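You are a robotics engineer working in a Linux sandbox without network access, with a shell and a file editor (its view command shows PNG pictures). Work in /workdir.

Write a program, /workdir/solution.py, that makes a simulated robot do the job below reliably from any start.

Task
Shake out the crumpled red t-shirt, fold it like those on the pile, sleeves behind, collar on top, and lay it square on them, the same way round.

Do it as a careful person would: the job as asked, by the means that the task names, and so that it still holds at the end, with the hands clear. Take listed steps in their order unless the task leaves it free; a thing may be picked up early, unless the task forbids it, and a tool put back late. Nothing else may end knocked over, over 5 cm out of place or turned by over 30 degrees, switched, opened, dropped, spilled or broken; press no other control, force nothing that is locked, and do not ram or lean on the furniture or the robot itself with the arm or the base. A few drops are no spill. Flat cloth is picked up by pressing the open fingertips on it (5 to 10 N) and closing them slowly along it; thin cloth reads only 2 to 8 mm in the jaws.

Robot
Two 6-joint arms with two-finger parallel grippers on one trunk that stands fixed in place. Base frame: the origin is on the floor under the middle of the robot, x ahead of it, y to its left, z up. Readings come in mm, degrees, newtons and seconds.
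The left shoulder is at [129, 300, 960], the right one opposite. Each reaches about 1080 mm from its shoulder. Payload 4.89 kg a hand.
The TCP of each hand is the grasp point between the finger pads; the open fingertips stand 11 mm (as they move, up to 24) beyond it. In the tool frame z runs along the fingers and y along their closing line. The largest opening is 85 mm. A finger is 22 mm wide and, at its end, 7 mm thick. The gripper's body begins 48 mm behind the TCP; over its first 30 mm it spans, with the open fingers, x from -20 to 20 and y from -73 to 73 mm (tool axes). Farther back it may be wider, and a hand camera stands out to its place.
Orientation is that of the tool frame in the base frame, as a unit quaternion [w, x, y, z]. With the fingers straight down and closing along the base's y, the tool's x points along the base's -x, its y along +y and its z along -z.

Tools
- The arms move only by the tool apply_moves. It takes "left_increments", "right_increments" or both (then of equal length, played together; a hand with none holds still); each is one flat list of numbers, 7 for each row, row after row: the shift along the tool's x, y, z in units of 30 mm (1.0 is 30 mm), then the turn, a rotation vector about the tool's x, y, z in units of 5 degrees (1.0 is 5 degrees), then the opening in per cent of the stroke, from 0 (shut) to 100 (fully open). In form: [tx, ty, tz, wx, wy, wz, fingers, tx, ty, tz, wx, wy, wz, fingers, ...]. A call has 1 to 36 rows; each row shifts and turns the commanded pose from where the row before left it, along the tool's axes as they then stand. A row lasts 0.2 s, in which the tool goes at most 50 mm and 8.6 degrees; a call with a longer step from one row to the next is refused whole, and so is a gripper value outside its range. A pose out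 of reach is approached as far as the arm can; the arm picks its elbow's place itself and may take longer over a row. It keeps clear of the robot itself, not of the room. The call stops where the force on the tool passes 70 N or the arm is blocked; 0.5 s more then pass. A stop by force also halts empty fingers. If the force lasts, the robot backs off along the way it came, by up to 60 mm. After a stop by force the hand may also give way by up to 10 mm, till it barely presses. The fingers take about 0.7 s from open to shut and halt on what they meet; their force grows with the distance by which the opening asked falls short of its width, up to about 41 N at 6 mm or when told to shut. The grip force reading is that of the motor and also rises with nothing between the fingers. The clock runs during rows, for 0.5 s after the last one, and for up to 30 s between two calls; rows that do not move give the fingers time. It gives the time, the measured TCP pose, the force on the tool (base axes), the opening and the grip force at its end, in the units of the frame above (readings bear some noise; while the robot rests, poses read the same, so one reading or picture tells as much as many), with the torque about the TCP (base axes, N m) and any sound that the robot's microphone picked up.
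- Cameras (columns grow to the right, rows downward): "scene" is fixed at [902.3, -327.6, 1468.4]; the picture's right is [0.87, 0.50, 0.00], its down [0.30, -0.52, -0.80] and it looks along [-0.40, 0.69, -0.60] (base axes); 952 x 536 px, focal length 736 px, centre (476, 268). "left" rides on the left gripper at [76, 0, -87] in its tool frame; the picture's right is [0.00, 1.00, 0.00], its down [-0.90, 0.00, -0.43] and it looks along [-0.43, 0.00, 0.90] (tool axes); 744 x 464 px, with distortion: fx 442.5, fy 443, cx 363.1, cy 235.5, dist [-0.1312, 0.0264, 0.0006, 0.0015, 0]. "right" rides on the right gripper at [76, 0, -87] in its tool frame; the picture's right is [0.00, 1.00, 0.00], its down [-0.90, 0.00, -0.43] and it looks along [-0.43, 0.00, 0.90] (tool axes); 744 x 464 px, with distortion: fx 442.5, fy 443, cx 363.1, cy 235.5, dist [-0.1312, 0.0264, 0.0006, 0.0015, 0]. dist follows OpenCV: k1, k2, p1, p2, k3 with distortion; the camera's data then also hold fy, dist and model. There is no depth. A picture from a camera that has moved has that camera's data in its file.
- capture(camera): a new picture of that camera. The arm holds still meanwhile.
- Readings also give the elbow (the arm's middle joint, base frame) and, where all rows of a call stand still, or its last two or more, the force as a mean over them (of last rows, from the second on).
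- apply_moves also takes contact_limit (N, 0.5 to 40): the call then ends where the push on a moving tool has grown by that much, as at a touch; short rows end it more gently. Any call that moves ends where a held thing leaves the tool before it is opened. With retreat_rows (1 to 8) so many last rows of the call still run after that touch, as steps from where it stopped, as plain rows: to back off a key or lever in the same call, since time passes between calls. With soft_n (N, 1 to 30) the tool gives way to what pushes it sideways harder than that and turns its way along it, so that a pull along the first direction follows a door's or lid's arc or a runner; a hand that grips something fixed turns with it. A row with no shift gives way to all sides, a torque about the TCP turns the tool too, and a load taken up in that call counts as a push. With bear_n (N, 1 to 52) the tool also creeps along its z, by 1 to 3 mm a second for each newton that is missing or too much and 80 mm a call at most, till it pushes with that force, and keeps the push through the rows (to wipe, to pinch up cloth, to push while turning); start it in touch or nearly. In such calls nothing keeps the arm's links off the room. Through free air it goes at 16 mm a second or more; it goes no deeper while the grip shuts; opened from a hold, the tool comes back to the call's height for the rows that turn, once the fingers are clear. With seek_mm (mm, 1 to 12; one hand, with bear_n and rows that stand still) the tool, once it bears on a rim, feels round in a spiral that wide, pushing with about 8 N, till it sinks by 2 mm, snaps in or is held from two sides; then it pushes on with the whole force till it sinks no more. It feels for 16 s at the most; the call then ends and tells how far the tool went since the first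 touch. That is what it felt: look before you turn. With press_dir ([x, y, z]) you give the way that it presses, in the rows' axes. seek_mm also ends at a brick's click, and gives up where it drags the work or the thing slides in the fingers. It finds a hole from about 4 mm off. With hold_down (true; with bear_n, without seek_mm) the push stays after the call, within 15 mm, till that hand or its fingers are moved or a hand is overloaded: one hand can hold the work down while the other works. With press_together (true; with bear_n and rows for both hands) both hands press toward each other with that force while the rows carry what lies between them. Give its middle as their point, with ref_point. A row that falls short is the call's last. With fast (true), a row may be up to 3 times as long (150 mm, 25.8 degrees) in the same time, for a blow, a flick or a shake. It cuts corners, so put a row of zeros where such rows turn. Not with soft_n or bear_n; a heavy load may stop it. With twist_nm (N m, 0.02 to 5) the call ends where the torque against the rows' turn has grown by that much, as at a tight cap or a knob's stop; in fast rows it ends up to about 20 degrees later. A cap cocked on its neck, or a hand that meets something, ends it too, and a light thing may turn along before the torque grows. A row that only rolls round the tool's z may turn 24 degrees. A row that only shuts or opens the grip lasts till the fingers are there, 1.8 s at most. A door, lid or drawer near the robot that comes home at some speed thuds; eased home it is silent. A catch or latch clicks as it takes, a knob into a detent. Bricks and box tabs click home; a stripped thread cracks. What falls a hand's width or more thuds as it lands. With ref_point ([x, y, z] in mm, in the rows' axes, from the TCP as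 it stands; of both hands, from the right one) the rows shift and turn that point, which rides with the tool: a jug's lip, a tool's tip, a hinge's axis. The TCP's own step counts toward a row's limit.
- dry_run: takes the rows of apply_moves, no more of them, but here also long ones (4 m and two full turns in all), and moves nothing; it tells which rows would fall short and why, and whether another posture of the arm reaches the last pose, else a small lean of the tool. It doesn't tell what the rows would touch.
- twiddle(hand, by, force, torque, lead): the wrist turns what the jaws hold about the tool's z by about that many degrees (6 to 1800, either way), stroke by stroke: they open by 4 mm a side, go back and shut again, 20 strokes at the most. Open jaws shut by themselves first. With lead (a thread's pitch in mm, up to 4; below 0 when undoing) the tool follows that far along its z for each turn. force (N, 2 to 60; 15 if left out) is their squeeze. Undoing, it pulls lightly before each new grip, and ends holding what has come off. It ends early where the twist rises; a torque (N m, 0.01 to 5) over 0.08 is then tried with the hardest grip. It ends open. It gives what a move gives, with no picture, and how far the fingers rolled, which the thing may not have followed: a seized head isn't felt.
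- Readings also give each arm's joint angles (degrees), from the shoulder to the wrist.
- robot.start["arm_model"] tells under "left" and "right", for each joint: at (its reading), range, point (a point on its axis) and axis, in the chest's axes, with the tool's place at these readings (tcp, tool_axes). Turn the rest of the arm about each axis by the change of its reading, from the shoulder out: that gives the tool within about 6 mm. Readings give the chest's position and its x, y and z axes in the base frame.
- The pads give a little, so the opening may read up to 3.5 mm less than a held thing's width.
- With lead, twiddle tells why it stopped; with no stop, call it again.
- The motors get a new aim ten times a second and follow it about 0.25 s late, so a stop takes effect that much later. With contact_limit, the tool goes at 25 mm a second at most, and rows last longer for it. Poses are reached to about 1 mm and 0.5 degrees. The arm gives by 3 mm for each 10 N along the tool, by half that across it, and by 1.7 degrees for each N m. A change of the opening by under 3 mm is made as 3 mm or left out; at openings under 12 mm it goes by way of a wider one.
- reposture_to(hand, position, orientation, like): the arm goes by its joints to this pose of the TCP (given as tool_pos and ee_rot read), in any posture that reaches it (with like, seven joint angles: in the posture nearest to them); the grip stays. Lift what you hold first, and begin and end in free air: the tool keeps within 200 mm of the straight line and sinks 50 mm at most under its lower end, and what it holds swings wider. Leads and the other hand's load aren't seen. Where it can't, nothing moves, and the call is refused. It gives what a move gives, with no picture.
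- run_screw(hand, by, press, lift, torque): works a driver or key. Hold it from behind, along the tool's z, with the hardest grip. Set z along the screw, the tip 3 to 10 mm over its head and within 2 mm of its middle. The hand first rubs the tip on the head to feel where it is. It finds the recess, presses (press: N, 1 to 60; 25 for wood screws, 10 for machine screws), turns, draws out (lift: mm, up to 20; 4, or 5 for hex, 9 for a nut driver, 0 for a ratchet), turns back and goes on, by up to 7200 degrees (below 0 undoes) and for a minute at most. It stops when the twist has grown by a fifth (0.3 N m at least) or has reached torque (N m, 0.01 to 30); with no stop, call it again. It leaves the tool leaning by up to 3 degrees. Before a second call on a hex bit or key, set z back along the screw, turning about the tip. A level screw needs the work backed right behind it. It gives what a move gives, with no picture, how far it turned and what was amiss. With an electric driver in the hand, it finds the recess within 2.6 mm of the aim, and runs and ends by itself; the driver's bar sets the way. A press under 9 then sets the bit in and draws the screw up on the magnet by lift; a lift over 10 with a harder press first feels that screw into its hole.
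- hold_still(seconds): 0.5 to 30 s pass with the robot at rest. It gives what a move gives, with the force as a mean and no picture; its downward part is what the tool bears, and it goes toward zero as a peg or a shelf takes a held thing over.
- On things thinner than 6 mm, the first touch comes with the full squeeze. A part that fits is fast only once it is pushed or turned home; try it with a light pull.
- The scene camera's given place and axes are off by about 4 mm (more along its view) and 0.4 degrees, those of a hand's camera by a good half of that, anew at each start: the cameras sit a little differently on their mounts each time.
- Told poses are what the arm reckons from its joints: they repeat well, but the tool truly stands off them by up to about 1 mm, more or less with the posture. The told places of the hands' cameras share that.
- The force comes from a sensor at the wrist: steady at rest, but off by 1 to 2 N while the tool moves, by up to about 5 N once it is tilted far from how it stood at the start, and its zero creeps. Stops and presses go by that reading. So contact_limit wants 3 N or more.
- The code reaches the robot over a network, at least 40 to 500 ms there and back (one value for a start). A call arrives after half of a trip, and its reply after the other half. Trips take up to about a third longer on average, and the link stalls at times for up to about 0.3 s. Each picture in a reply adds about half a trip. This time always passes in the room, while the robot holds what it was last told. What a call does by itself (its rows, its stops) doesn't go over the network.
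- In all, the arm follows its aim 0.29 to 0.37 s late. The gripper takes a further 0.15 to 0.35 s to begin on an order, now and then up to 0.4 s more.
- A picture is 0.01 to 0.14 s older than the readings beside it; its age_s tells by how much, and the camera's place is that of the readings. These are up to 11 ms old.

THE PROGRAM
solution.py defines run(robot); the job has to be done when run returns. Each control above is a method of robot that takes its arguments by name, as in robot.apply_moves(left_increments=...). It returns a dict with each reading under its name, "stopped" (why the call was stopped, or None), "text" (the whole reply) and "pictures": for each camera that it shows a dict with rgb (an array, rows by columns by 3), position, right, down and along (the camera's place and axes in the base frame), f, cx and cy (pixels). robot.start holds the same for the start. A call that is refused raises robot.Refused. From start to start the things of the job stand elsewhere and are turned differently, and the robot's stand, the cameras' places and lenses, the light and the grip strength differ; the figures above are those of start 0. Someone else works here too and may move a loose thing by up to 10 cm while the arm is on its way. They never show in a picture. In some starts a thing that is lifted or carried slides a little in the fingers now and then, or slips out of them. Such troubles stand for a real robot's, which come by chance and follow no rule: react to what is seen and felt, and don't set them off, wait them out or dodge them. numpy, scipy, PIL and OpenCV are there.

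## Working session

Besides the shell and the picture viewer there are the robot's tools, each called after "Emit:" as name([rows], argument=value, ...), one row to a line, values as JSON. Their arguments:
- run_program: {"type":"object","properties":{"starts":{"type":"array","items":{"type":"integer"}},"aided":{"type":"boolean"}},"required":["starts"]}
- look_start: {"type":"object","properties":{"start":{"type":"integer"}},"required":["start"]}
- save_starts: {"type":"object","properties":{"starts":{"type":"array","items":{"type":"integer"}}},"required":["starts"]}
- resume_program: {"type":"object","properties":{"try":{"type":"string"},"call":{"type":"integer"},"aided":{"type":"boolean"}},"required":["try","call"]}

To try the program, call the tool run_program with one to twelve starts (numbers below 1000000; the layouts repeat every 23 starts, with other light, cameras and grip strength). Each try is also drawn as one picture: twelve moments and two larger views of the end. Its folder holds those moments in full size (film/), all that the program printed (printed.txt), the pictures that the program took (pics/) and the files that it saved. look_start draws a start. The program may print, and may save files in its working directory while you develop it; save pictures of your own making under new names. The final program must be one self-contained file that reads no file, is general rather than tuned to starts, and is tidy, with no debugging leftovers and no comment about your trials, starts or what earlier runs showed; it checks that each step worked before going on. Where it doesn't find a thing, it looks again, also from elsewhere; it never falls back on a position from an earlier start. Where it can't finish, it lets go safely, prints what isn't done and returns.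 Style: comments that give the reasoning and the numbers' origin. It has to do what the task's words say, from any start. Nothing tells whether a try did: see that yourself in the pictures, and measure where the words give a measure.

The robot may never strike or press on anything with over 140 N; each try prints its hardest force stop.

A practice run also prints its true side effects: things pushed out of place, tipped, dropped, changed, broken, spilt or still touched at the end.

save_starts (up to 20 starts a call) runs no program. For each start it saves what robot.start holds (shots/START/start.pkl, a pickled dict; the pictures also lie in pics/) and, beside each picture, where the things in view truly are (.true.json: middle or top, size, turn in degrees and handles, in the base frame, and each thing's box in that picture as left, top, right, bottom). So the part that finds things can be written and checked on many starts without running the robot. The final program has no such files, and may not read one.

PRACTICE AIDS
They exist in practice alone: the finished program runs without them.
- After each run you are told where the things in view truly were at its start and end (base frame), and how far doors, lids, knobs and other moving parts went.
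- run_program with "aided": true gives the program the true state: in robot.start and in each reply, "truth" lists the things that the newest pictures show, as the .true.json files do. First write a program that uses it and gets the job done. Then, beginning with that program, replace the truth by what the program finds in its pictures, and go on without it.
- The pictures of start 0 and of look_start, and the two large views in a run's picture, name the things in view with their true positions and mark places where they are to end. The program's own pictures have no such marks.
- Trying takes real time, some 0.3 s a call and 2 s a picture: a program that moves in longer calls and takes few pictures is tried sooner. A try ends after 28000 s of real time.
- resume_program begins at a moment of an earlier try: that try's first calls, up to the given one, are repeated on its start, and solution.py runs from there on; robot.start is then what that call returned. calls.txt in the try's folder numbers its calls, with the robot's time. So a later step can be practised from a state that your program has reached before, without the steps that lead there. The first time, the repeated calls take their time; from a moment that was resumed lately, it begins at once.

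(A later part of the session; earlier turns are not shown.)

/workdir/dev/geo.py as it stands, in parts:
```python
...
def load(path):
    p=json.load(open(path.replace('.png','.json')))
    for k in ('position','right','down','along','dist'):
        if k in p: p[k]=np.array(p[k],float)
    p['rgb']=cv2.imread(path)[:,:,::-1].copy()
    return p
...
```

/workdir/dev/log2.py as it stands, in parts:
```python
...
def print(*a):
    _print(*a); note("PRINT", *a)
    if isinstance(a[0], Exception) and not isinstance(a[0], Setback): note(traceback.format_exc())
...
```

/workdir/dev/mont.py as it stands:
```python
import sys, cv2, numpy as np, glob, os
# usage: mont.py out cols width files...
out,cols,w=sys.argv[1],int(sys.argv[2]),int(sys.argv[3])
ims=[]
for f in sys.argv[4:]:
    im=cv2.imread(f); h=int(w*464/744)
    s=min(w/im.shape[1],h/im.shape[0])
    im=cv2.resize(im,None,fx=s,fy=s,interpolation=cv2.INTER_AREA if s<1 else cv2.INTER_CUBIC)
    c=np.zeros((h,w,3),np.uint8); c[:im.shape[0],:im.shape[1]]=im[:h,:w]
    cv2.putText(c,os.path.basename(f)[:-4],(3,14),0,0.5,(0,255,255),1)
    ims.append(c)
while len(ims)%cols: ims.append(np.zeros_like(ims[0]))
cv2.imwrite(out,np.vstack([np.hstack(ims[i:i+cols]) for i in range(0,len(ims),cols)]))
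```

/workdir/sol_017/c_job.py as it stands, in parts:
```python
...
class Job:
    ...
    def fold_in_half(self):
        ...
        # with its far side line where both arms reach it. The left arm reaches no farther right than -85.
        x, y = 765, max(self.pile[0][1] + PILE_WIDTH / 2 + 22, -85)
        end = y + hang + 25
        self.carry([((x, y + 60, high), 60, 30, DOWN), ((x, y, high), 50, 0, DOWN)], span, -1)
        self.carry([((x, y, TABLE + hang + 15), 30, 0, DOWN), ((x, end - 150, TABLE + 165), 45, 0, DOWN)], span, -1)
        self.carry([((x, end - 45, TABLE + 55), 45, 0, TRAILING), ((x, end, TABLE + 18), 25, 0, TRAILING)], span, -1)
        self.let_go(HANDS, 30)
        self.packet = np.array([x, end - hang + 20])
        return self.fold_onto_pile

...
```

View /workdir/out/a.png

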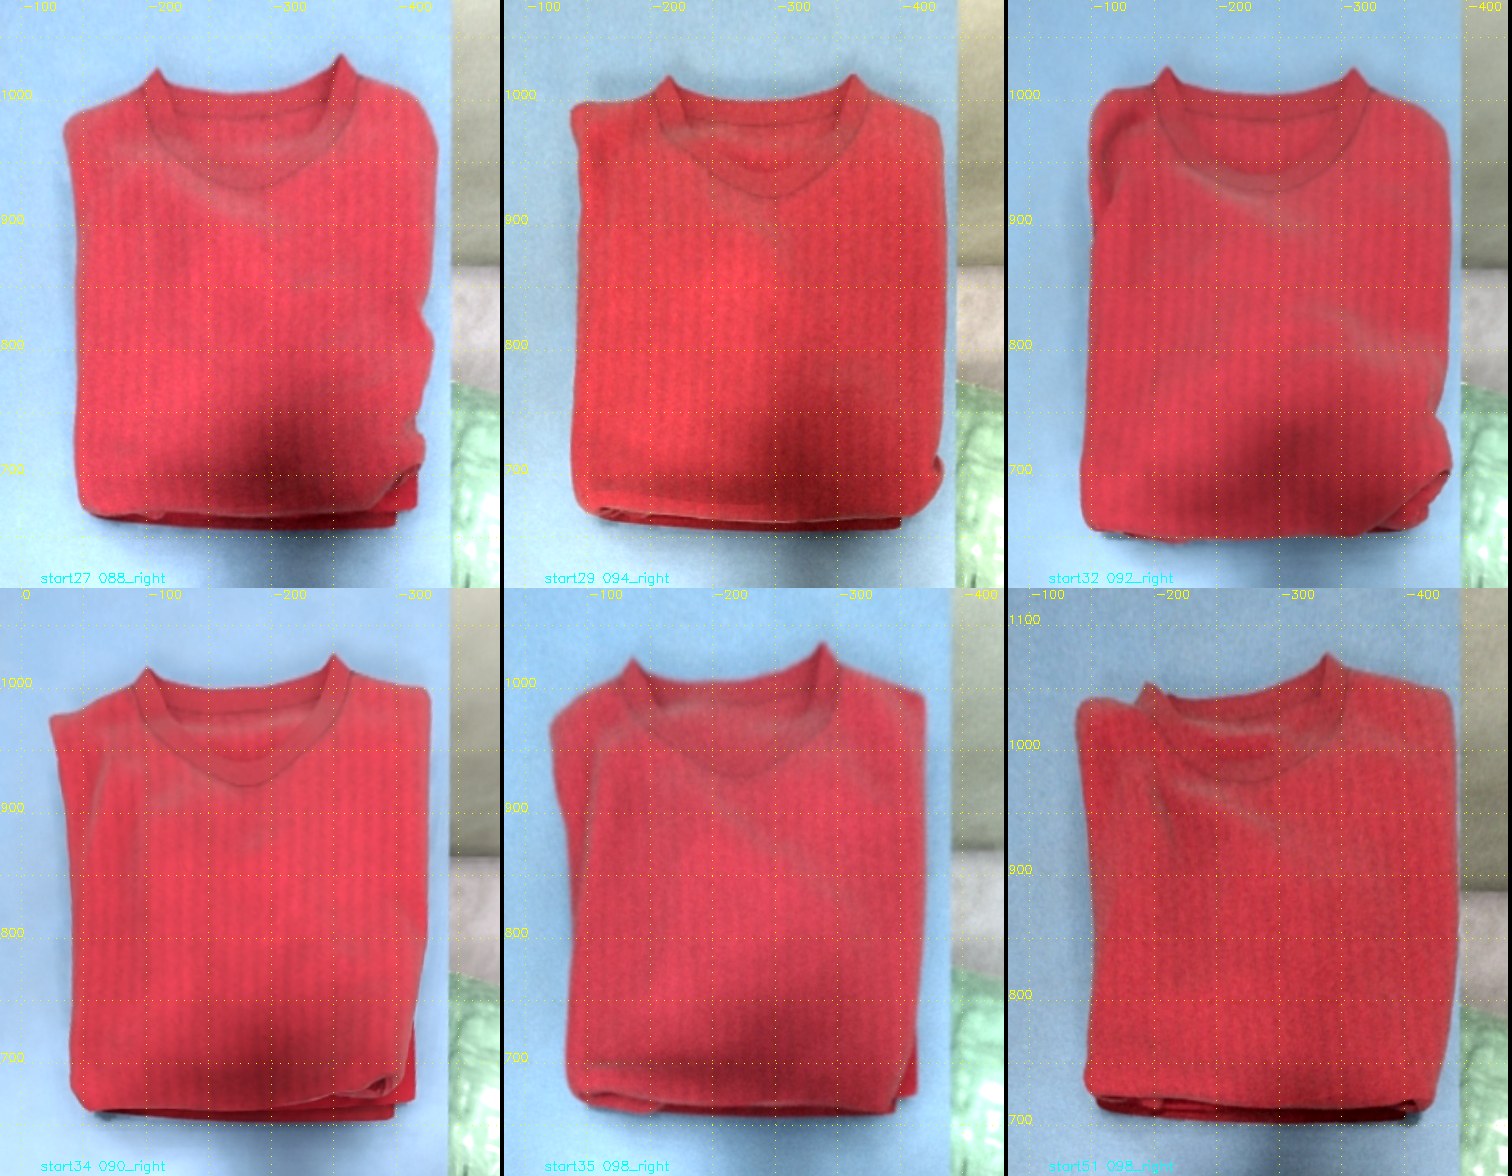

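View /workdir/out/b.png

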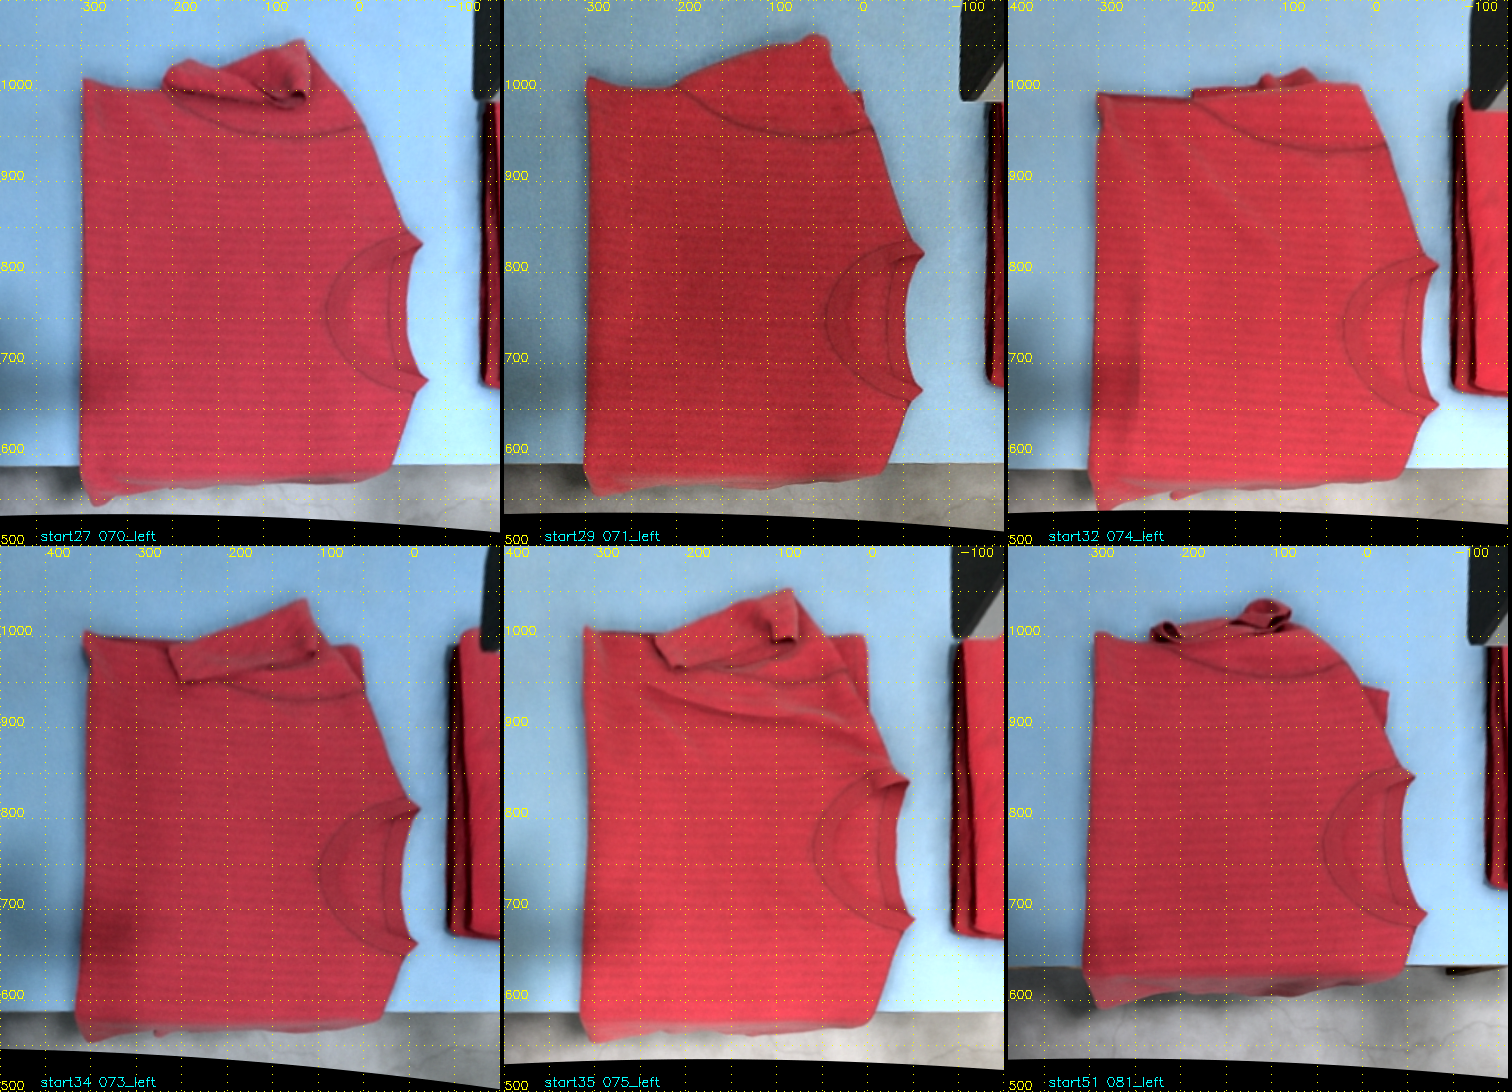

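```bash
cd /workdir && for s in 27 29 32 34 35 51; do echo == $s; grep "measure_packet (\|fold_onto_pile/\(pinch\|carry\|shake\|let_go\)\|fold_in_half/pinch" runs/017_start$s/log.txt | grep -v "stopped\|n=1\]\|n=1[01]\] [a-z_]*/pinch" | cut -c1-130 | sed 's/ r=[0-9]*//; s/fold_onto_pile/P/'; done; for s in 27 29 32 34 35 51; do ls runs/017_start$s/film | tail -4 | tr '\n' ' '; echo; done
```

```text
== 27
[42 t=110.0 n=4] fold_in_half/pinch L [700,332,767] 3.7 [-1,0,7] R [718,-73,766] 5.9 [-1,0,4] 
     measure_packet ([756,-55] [760,299])
[56 t=146.0 n=4] P/pinch L [906,263,768] 6.8 [-1,0,7] R [903,12,770] 7.8 [-0,-1,5] 
[57 t=147.8 n=4] P/carry L [906,265,904] 3.7 [-10,0,10] R [897,13,902] 6.8 [-0,-1,-2] 
[58 t=152.4 n=18] P/carry L [690,-177,1342] 3.1 [2,1,0] R [926,-203,1344] 6.5 [-1,-3,-3] 
[59 t=154.7 n=8] P/shake L [691,-176,1341] 3.1 [2,2,-0] R [926,-203,1343] 6.5 [0,-3,-3] 
[60 t=158.2 n=12] P/carry L [693,-394,1086] 3.1 [0,2,0] R [937,-420,1099] 6.5 [-0,-0,-2] 
[61 t=161.6 n=12] P/carry L [694,-142,821] 3.1 [0,0,60] R [936,-150,828] 6.5 [-0,-2,0] 
[62 t=164.3 n=5] P/let_go L [692,-98,891] 30.4 [0,1,0] R [920,-125,906] 30.4 [1,-1,-0] 
== 29
[39 t=104.7 n=9] fold_in_half/pinch L [704,322,780] 48.4 [10,20,10] R [719,-87,781] 48.4 [-20,10,30] 
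[42 t=114.1 n=4] fold_in_half/pinch L [704,322,766] 4.1 [-1,0,7] R [720,-87,767] 5.2 [-0,0,4] 
     measure_packet ([752,-49] [759,298])
[56 t=151.3 n=4] P/pinch L [905,260,768] 3.5 [-1,1,7] R [900,18,770] 6.7 [-1,-1,6] 
[57 t=154.3 n=4] P/pinch L [904,260,774] 51.6 [40,-10,-10] R [900,18,770] 6.7 [-1,-1,6] 
[60 t=165.9 n=4] P/pinch L [904,259,768] 7.2 [-1,-0,9] R [900,18,771] 6.4 [-0,-1,1] 
[61 t=167.8 n=4] P/carry L [905,263,903] 6.7 [0,-1,-1] R [894,18,906] 6.4 [-0,-0,-2] 
[62 t=172.5 n=18] P/carry L [693,-172,1344] 6.7 [2,-1,-1] R [924,-214,1342] 6.1 [-3,-3,-6] 
[63 t=175.2 n=8] P/shake L [694,-172,1344] 6.7 [1,-1,-1] R [925,-213,1341] 6.1 [-2,-3,-5] 
[64 t=179.6 n=12] P/carry L [695,-391,1090] 6.4 [-1,-2,-2] R [929,-420,1104] 5.5 [-2,-1,-2] 
[65 t=183.1 n=12] P/carry L [699,-141,823] 6.4 [-80,-90,-70] R [935,-154,834] 5.2 [-2,-1,0] 
[66 t=186.0 n=5] P/let_go L [697,-96,892] 30.4 [-2,-0,-1] R [924,-139,914] 29.9 [-50,-90,-10] 
== 32
[47 t=118.2 n=4] fold_in_half/pinch L [667,372,767] 3.5 [-2,0,8] R [696,-36,766] 3.5 [-0,-0,4] 
     measure_packet ([737,-53] [749,305])
[58 t=141.6 n=9] P/pinch L [894,266,781] 52.5 [-0,0,2] R [885,16,780] 52.5 [-30,-30,80] 
[61 t=149.3 n=4] P/pinch L [895,266,769] 7.7 [-3,-2,11] R [885,17,769] 5.1 [-1,0,7] 
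[62 t=151.0 n=4] P/carry L [894,268,903] 7.2 [-1,-1,0] R [882,15,903] 4.8 [-50,60,-90] 
[63 t=155.1 n=16] P/carry L [687,-129,1346] 6.4 [4,0,1] R [927,-160,1340] 4.8 [-2,-0,1] 
[64 t=157.5 n=8] P/shake L [687,-128,1345] 6.4 [3,0,1] R [927,-160,1340] 4.8 [-3,-1,0] 
[65 t=161.6 n=12] P/carry L [689,-346,1091] 6.4 [3,0,2] R [934,-376,1098] 4.8 [-40,10,20] 
[66 t=165.7 n=12] P/carry L [691,-93,822] 6.4 [2,0,2] R [935,-103,828] 4.8 [-40,-60,-10] 
[67 t=167.5 n=5] P/let_go L [686,-47,892] 30.4 [3,-0,2] R [918,-77,906] 29.6 [0,10,-40] 
== 34
[46 t=112.4 n=4] fold_in_half/pinch L [708,405,767] 3.5 [-0,-0,7] R [720,1,767] 4.5 [-0,0,5] 
     measure_packet ([741,15] [753,357])
[57 t=135.8 n=9] P/pinch L [898,317,780] 52.5 [20,70,50] R [887,79,778] 52.5 [-0,1,-1] 
[60 t=146.3 n=4] P/pinch L [899,317,769] 6.3 [0,-2,8] R [888,79,770] 7.7 [-0,1,6] 
[61 t=147.9 n=4] P/carry L [898,320,904] 5.9 [-0,-1,-1] R [883,81,903] 7.3 [0,3,-1] 
[62 t=152.1 n=16] P/carry L [695,-76,1347] 4.5 [5,0,2] R [923,-108,1341] 6.3 [-3,4,-2] 
[63 t=154.4 n=8] P/shake L [694,-76,1346] 4.5 [5,-0,2] R [922,-107,1341] 6.3 [-3,4,-2] 
[64 t=157.9 n=13] P/carry L [697,-296,1096] 4.5 [3,0,2] R [930,-323,1099] 5.9 [-1,1,-1] 
[65 t=161.1 n=12] P/carry L [698,-41,823] 4.5 [3,-1,3] R [926,-51,829] 4.9 [-1,1,1] 
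[66 t=162.9 n=5] P/let_go L [691,5,891] 30.4 [1,-0,3] R [903,-34,904] 29.7 [40,50,0] 
== 35
[42 t=103.1 n=4] fold_in_half/pinch L [685,378,766] 3.2 [-2,-0,8] R [705,-46,766] 3.2 [-1,-0,4] 
[43 t=105.7 n=4] fold_in_half/pinch L [685,378,773] 48.0 [10,10,-60] R [704,-47,774] 48.4 [20,10,0] 
[47 t=118.2 n=4] fold_in_half/pinch L [686,374,766] 4.8 [-2,-1,9] R [702,-44,766] 4.1 [-1,-0,6] 
     measure_packet ([766,-26] [771,310])
[61 t=153.1 n=4] P/pinch L [917,274,768] 6.9 [-1,-1,7] R [911,43,770] 4.1 [-0,1,6] 
[62 t=156.4 n=4] P/pinch L [917,274,768] 6.9 [-1,-1,7] R [912,42,776] 52.4 [50,-30,20] 
[65 t=163.6 n=4] P/pinch L [917,274,769] 6.9 [0,-1,2] R [912,42,770] 4.8 [-1,-1,8] 
[66 t=165.2 n=4] P/carry L [916,276,906] 6.9 [-0,-2,-1] R [906,44,901] 4.8 [1,1,-0] 
[67 t=169.3 n=16] P/carry L [697,-128,1347] 6.0 [4,-2,-2] R [919,-154,1340] 4.3 [-5,-0,1] 
[68 t=171.9 n=8] P/shake L [696,-128,1347] 6.0 [4,-2,-2] R [919,-154,1341] 4.3 [-5,-1,1] 
[69 t=175.4 n=13] P/carry L [700,-343,1095] 6.0 [0,-2,-0] R [929,-366,1100] 4.3 [-3,0,1] 
[70 t=179.5 n=12] P/carry L [704,-90,823] 6.0 [0,-2,0] R [928,-98,827] 4.3 [-3,1,1] 
[71 t=181.4 n=5] P/let_go L [698,-44,893] 30.0 [-2,-2,0] R [911,-73,905] 30.4 [-1,1,1] 
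== 51
[44 t=112.3 n=9] fold_in_half/pinch L [780,306,780] 48.0 [0,30,-30] R [720,-99,780] 48.0 [-20,-10,40] 
[47 t=125.4 n=4] fold_in_half/pinch L [781,305,766] 3.6 [-1,1,6] R [720,-99,766] 3.2 [0,1,4] 
[48 t=127.9 n=4] fold_in_half/pinch L [781,305,765] 3.6 [-1,1,6] R [720,-99,774] 48.0 [20,20,-60] 
[51 t=139.2 n=4] fold_in_half/pinch L [781,305,766] 3.6 [30,30,90] R [719,-96,766] 4.1 [-1,-0,7] 
     measure_packet ([765,-42] [771,301])
[65 t=174.8 n=4] P/pinch L [918,263,768] 6.0 [-1,1,6] R [911,25,769] 5.6 [-1,0,7] 
[66 t=176.7 n=4] P/carry L [916,265,902] 5.2 [0,-1,-1] R [905,27,902] 5.2 [-0,1,-0] 
[67 t=181.5 n=18] P/carry L [743,-173,1337] 4.8 [7,-0,-3] R [966,-210,1337] 4.8 [-6,1,2] 
[68 t=184.1 n=8] P/shake L [743,-174,1338] 4.8 [8,0,-4] R [966,-209,1336] 4.8 [-5,1,2] 
[69 t=187.7 n=12] P/carry L [739,-394,1084] 4.8 [4,-1,-2] R [975,-423,1098] 4.8 [-2,1,1] 
[70 t=191.2 n=12] P/carry L [748,-140,818] 4.8 [4,0,-2] R [974,-152,828] 4.8 [-1,0,-1] 
[71 t=193.2 n=5] P/let_go L [742,-89,880] 29.5 [3,0,-2] R [954,-132,904] 29.5 [0,40,-80] 
08_116s.png 09_139s.png 10_158s.png 11_168s.png 
08_129s.png 09_145s.png 10_175s.png 11_190s.png 
08_124s.png 09_138s.png 10_155s.png 11_171s.png 
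08_119s.png 09_132s.png 10_148s.png 11_165s.png 
08_125s.png 09_140s.png 10_169s.png 11_185s.png 
08_132s.png 09_150s.png 10_181s.png 11_197s.png 
```

```bash
cd /workdir && R=runs/017_start; python3 dev/mont.py out/a.png 3 640 ${R}27/film/10*.png ${R}29/film/10*.png ${R}32/film/10*.png ${R}34/film/10*.png ${R}35/film/10*.png ${R}51/film/10*.png ${R}27/film/11*.png ${R}32/film/11*.png ${R}34/film/11*.png
```

```text
(no output)
```

View /workdir/out/a.png

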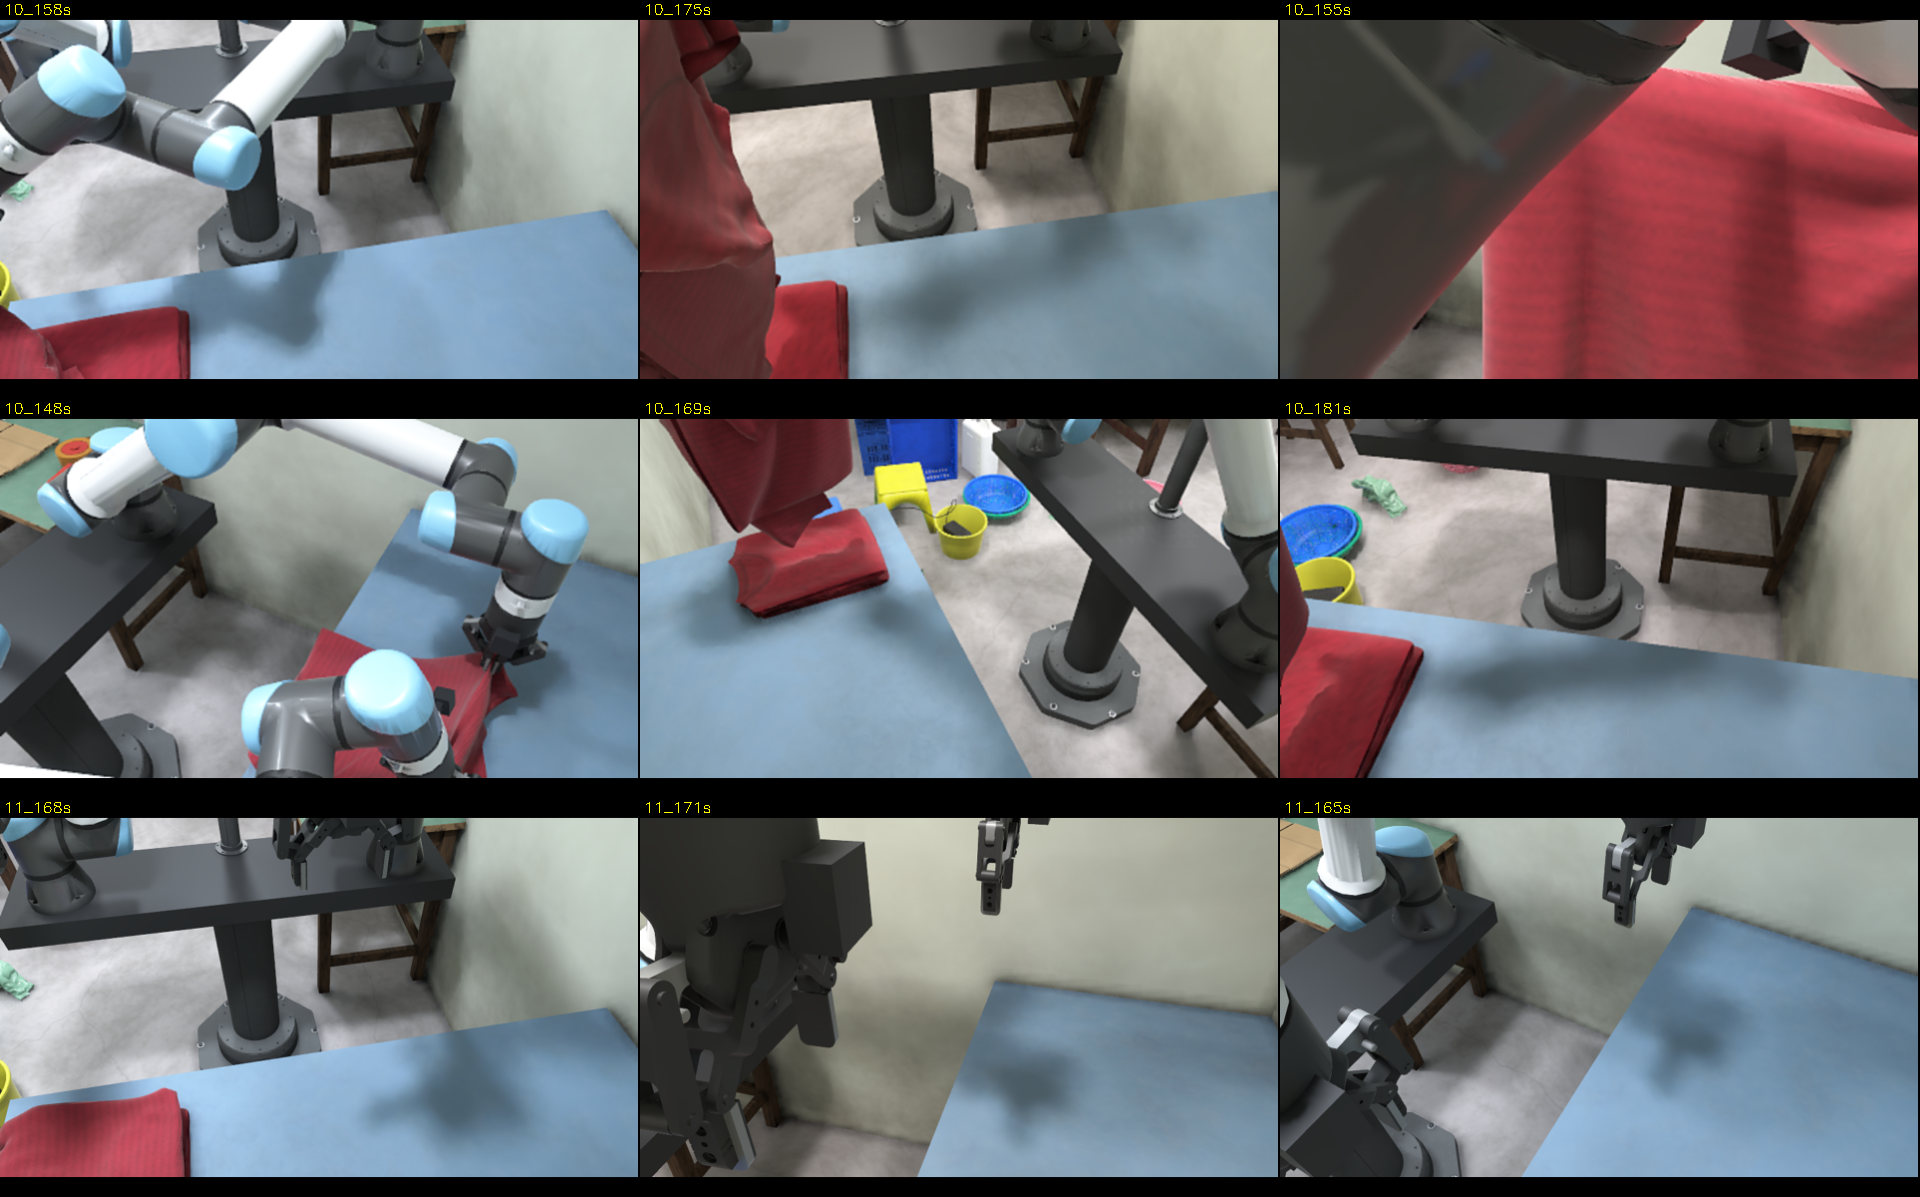

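View /workdir/runs/017_start32/film.png

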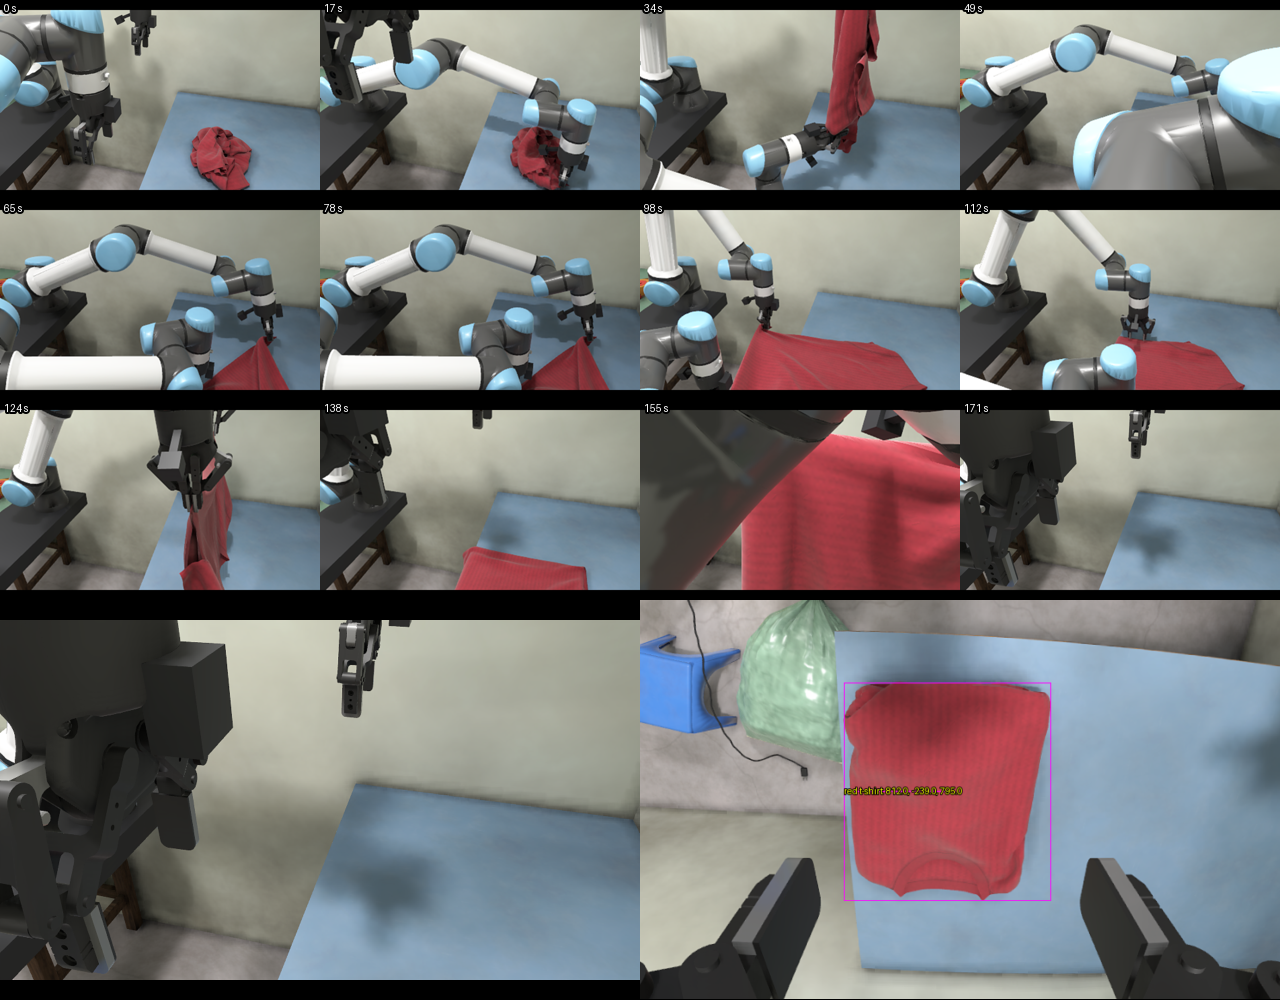

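```bash
cd /workdir && python3 - <<'E'
import json,glob
for i in (12,11,0):
    for c in ('left','right','scene'):
        d=json.load(open(f'shots/{i}/pics/000_{c}.true.json'))
        for t in d['things']:
            if 'folded' in t['name']: print(i,c,t)
E
cat dev/geo.py | head -50; python3 dev/o.py out/a.png 0.7 4 runs/017_start35/pics/003_right.png:620:1070:-420:-40:779 runs/017_start35/pics/000_scene.png:620:1070:-420:-40:779 runs/017_start35/pics/002_left.png:620:1070:-420:-40:779 runs/017_start35/pics/076_right.png:620:1070:-420:-40:779
```

```text
11 left {'name': 'folded red t-shirt', 'centre': [851.0, -182.0, 769.0], 'size': [286.0, 372.0, 20.0], 'yaw': -89.0, 'tilt': 0, 'foot_top_z': [760.0, 779.0], 'box': [-24, 344, 15, 439]}
11 left {'name': 'folded red t-shirt', 'centre': [857.0, -178.0, 749.0], 'size': [286.0, 372.0, 20.0], 'yaw': -91.0, 'tilt': 0, 'foot_top_z': [736.0, 762.0], 'box': [-26, 300, 23, 420]}
11 right {'name': 'folded red t-shirt', 'centre': [851.0, -182.0, 769.0], 'size': [286.0, 372.0, 20.0], 'yaw': -89.0, 'tilt': 0, 'foot_top_z': [760.0, 779.0], 'box': [11, 258, 322, 495]}
11 right {'name': 'folded red t-shirt', 'centre': [857.0, -178.0, 749.0], 'size': [286.0, 372.0, 20.0], 'yaw': -91.0, 'tilt': 0, 'foot_top_z': [736.0, 762.0], 'box': [33, 243, 323, 479]}
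11 scene {'name': 'folded red t-shirt', 'centre': [851.0, -182.0, 769.0], 'size': [286.0, 372.0, 20.0], 'yaw': -89.0, 'tilt': 0, 'foot_top_z': [760.0, 779.0]}
11 scene {'name': 'folded red t-shirt', 'centre': [857.0, -178.0, 749.0], 'size': [286.0, 372.0, 20.0], 'yaw': -91.0, 'tilt': 0, 'foot_top_z': [736.0, 762.0]}
0 left {'name': 'folded red t-shirt', 'centre': [851.0, -233.0, 769.0], 'size': [286.0, 372.0, 20.0], 'yaw': -89.0, 'tilt': 0, 'foot_top_z': [760.0, 779.0]}
0 left {'name': 'folded red t-shirt', 'centre': [857.0, -228.0, 749.0], 'size': [286.0, 372.0, 20.0], 'yaw': -91.0, 'tilt': 0, 'foot_top_z': [736.0, 762.0]}
0 right {'name': 'folded red t-shirt', 'centre': [851.0, -233.0, 769.0], 'size': [286.0, 372.0, 20.0], 'yaw': -89.0, 'tilt': 0, 'foot_top_z': [760.0, 779.0], 'box': [72, 251, 355, 485]}
0 right {'name': 'folded red t-shirt', 'centre': [857.0, -228.0, 749.0], 'size': [286.0, 372.0, 20.0], 'yaw': -91.0, 'tilt': 0, 'foot_top_z': [736.0, 762.0], 'box': [91, 236, 355, 456]}
0 scene {'name': 'folded red t-shirt', 'centre': [851.0, -233.0, 769.0], 'size': [286.0, 372.0, 20.0], 'yaw': -89.0, 'tilt': 0, 'foot_top_z': [760.0, 779.0]}
0 scene {'name': 'folded red t-shirt', 'centre': [857.0, -228.0, 749.0], 'size': [286.0, 372.0, 20.0], 'yaw': -91.0, 'tilt': 0, 'foot_top_z': [736.0, 762.0]}
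import numpy as np, cv2, json, pickle
def load(path):
    p=json.load(open(path.replace('.png','.json')))
    for k in ('position','right','down','along','dist'):
        if k in p: p[k]=np.array(p[k],float)
    p['rgb']=cv2.imread(path)[:,:,::-1].copy()
    return p
def project(p,P):
    P=np.asarray(P,float)
    d=P-p['position']
    z=d@p['along']; zz=np.where(z>1e-3,z,1e-3)
    x=d@p['right']/zz; y=d@p['down']/zz
    ok=(z>1)
    if 'dist' in p:
        k1,k2,p1,p2,k3=p['dist']; r2=x*x+y*y
        ok&=r2<1.6
        s=1+k1*r2+k2*r2*r2+k3*r2**3
        x,y=x*s+2*p1*x*y+p2*(r2+2*x*x), y*s+p1*(r2+2*y*y)+2*p2*x*y
    u=p['cx']+p['f']*x; v=p['cy']+p.get('fy',p['f'])*y
    return np.stack([np.where(ok,u,-1e4),np.where(ok,v,-1e4)],-1)
def rays(p,uv):
    uv=np.asarray(uv,float); sh=uv.shape[:-1]
    K=np.array([[p['f'],0,p['cx']],[0,p.get('fy',p['f']),p['cy']],[0,0,1.]])
    n=cv2.undistortPointsIter(uv.reshape(-1,1,2),K,p.get('dist',np.zeros(5)),None,None,(3,30,1e-6)).reshape(*sh,2)
    d=n[...,:1]*p['right']+n[...,1:]*p['down']+p['along']
    return d/np.linalg.norm(d,axis=-1,keepdims=True)
def onplane(p,uv,z):
    d=rays(p,uv); t=(z-p['position'][2])/d[...,2]
    return p['position']+d*t[...,None]
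def ortho(p,z,x0=1400,x1=450,y0=950,y1=-550,res=1.5):
    xs=np.arange(x0,x1,-res); ys=np.arange(y0,y1,-res)
    X,Y=np.meshgrid(xs,ys,indexing='ij')
    uv=project(p,np.stack([X,Y,np.full_like(X,z)],-1)).astype(np.float32)
    return cv2.remap(p['rgb'],uv[...,0],uv[...,1],cv2.INTER_LINEAR)
def grid(im,x0=1400,y0=950,res=1.5,step=100):
    im=np.ascontiguousarray(im)
    for x in range(0,2000,step):
        r=int((x0-x)/res)
        if 0<=r<im.shape[0]:
            im[r,::4]=(255,255,0); cv2.putText(im,str(x),(0,r-2),0,0.4,(255,255,0),1)
    for y in range(-1000,1500,step):
        c=int((y0-y)/res)
        if 0<=c<im.shape[1]:
            im[::4,c]=(255,255,0); cv2.putText(im,str(y),(c+1,10),0,0.4,(255,255,0),1)
    return im
def save(n,im): cv2.imwrite(n,np.ascontiguousarray(im[:,:,::-1]))
```

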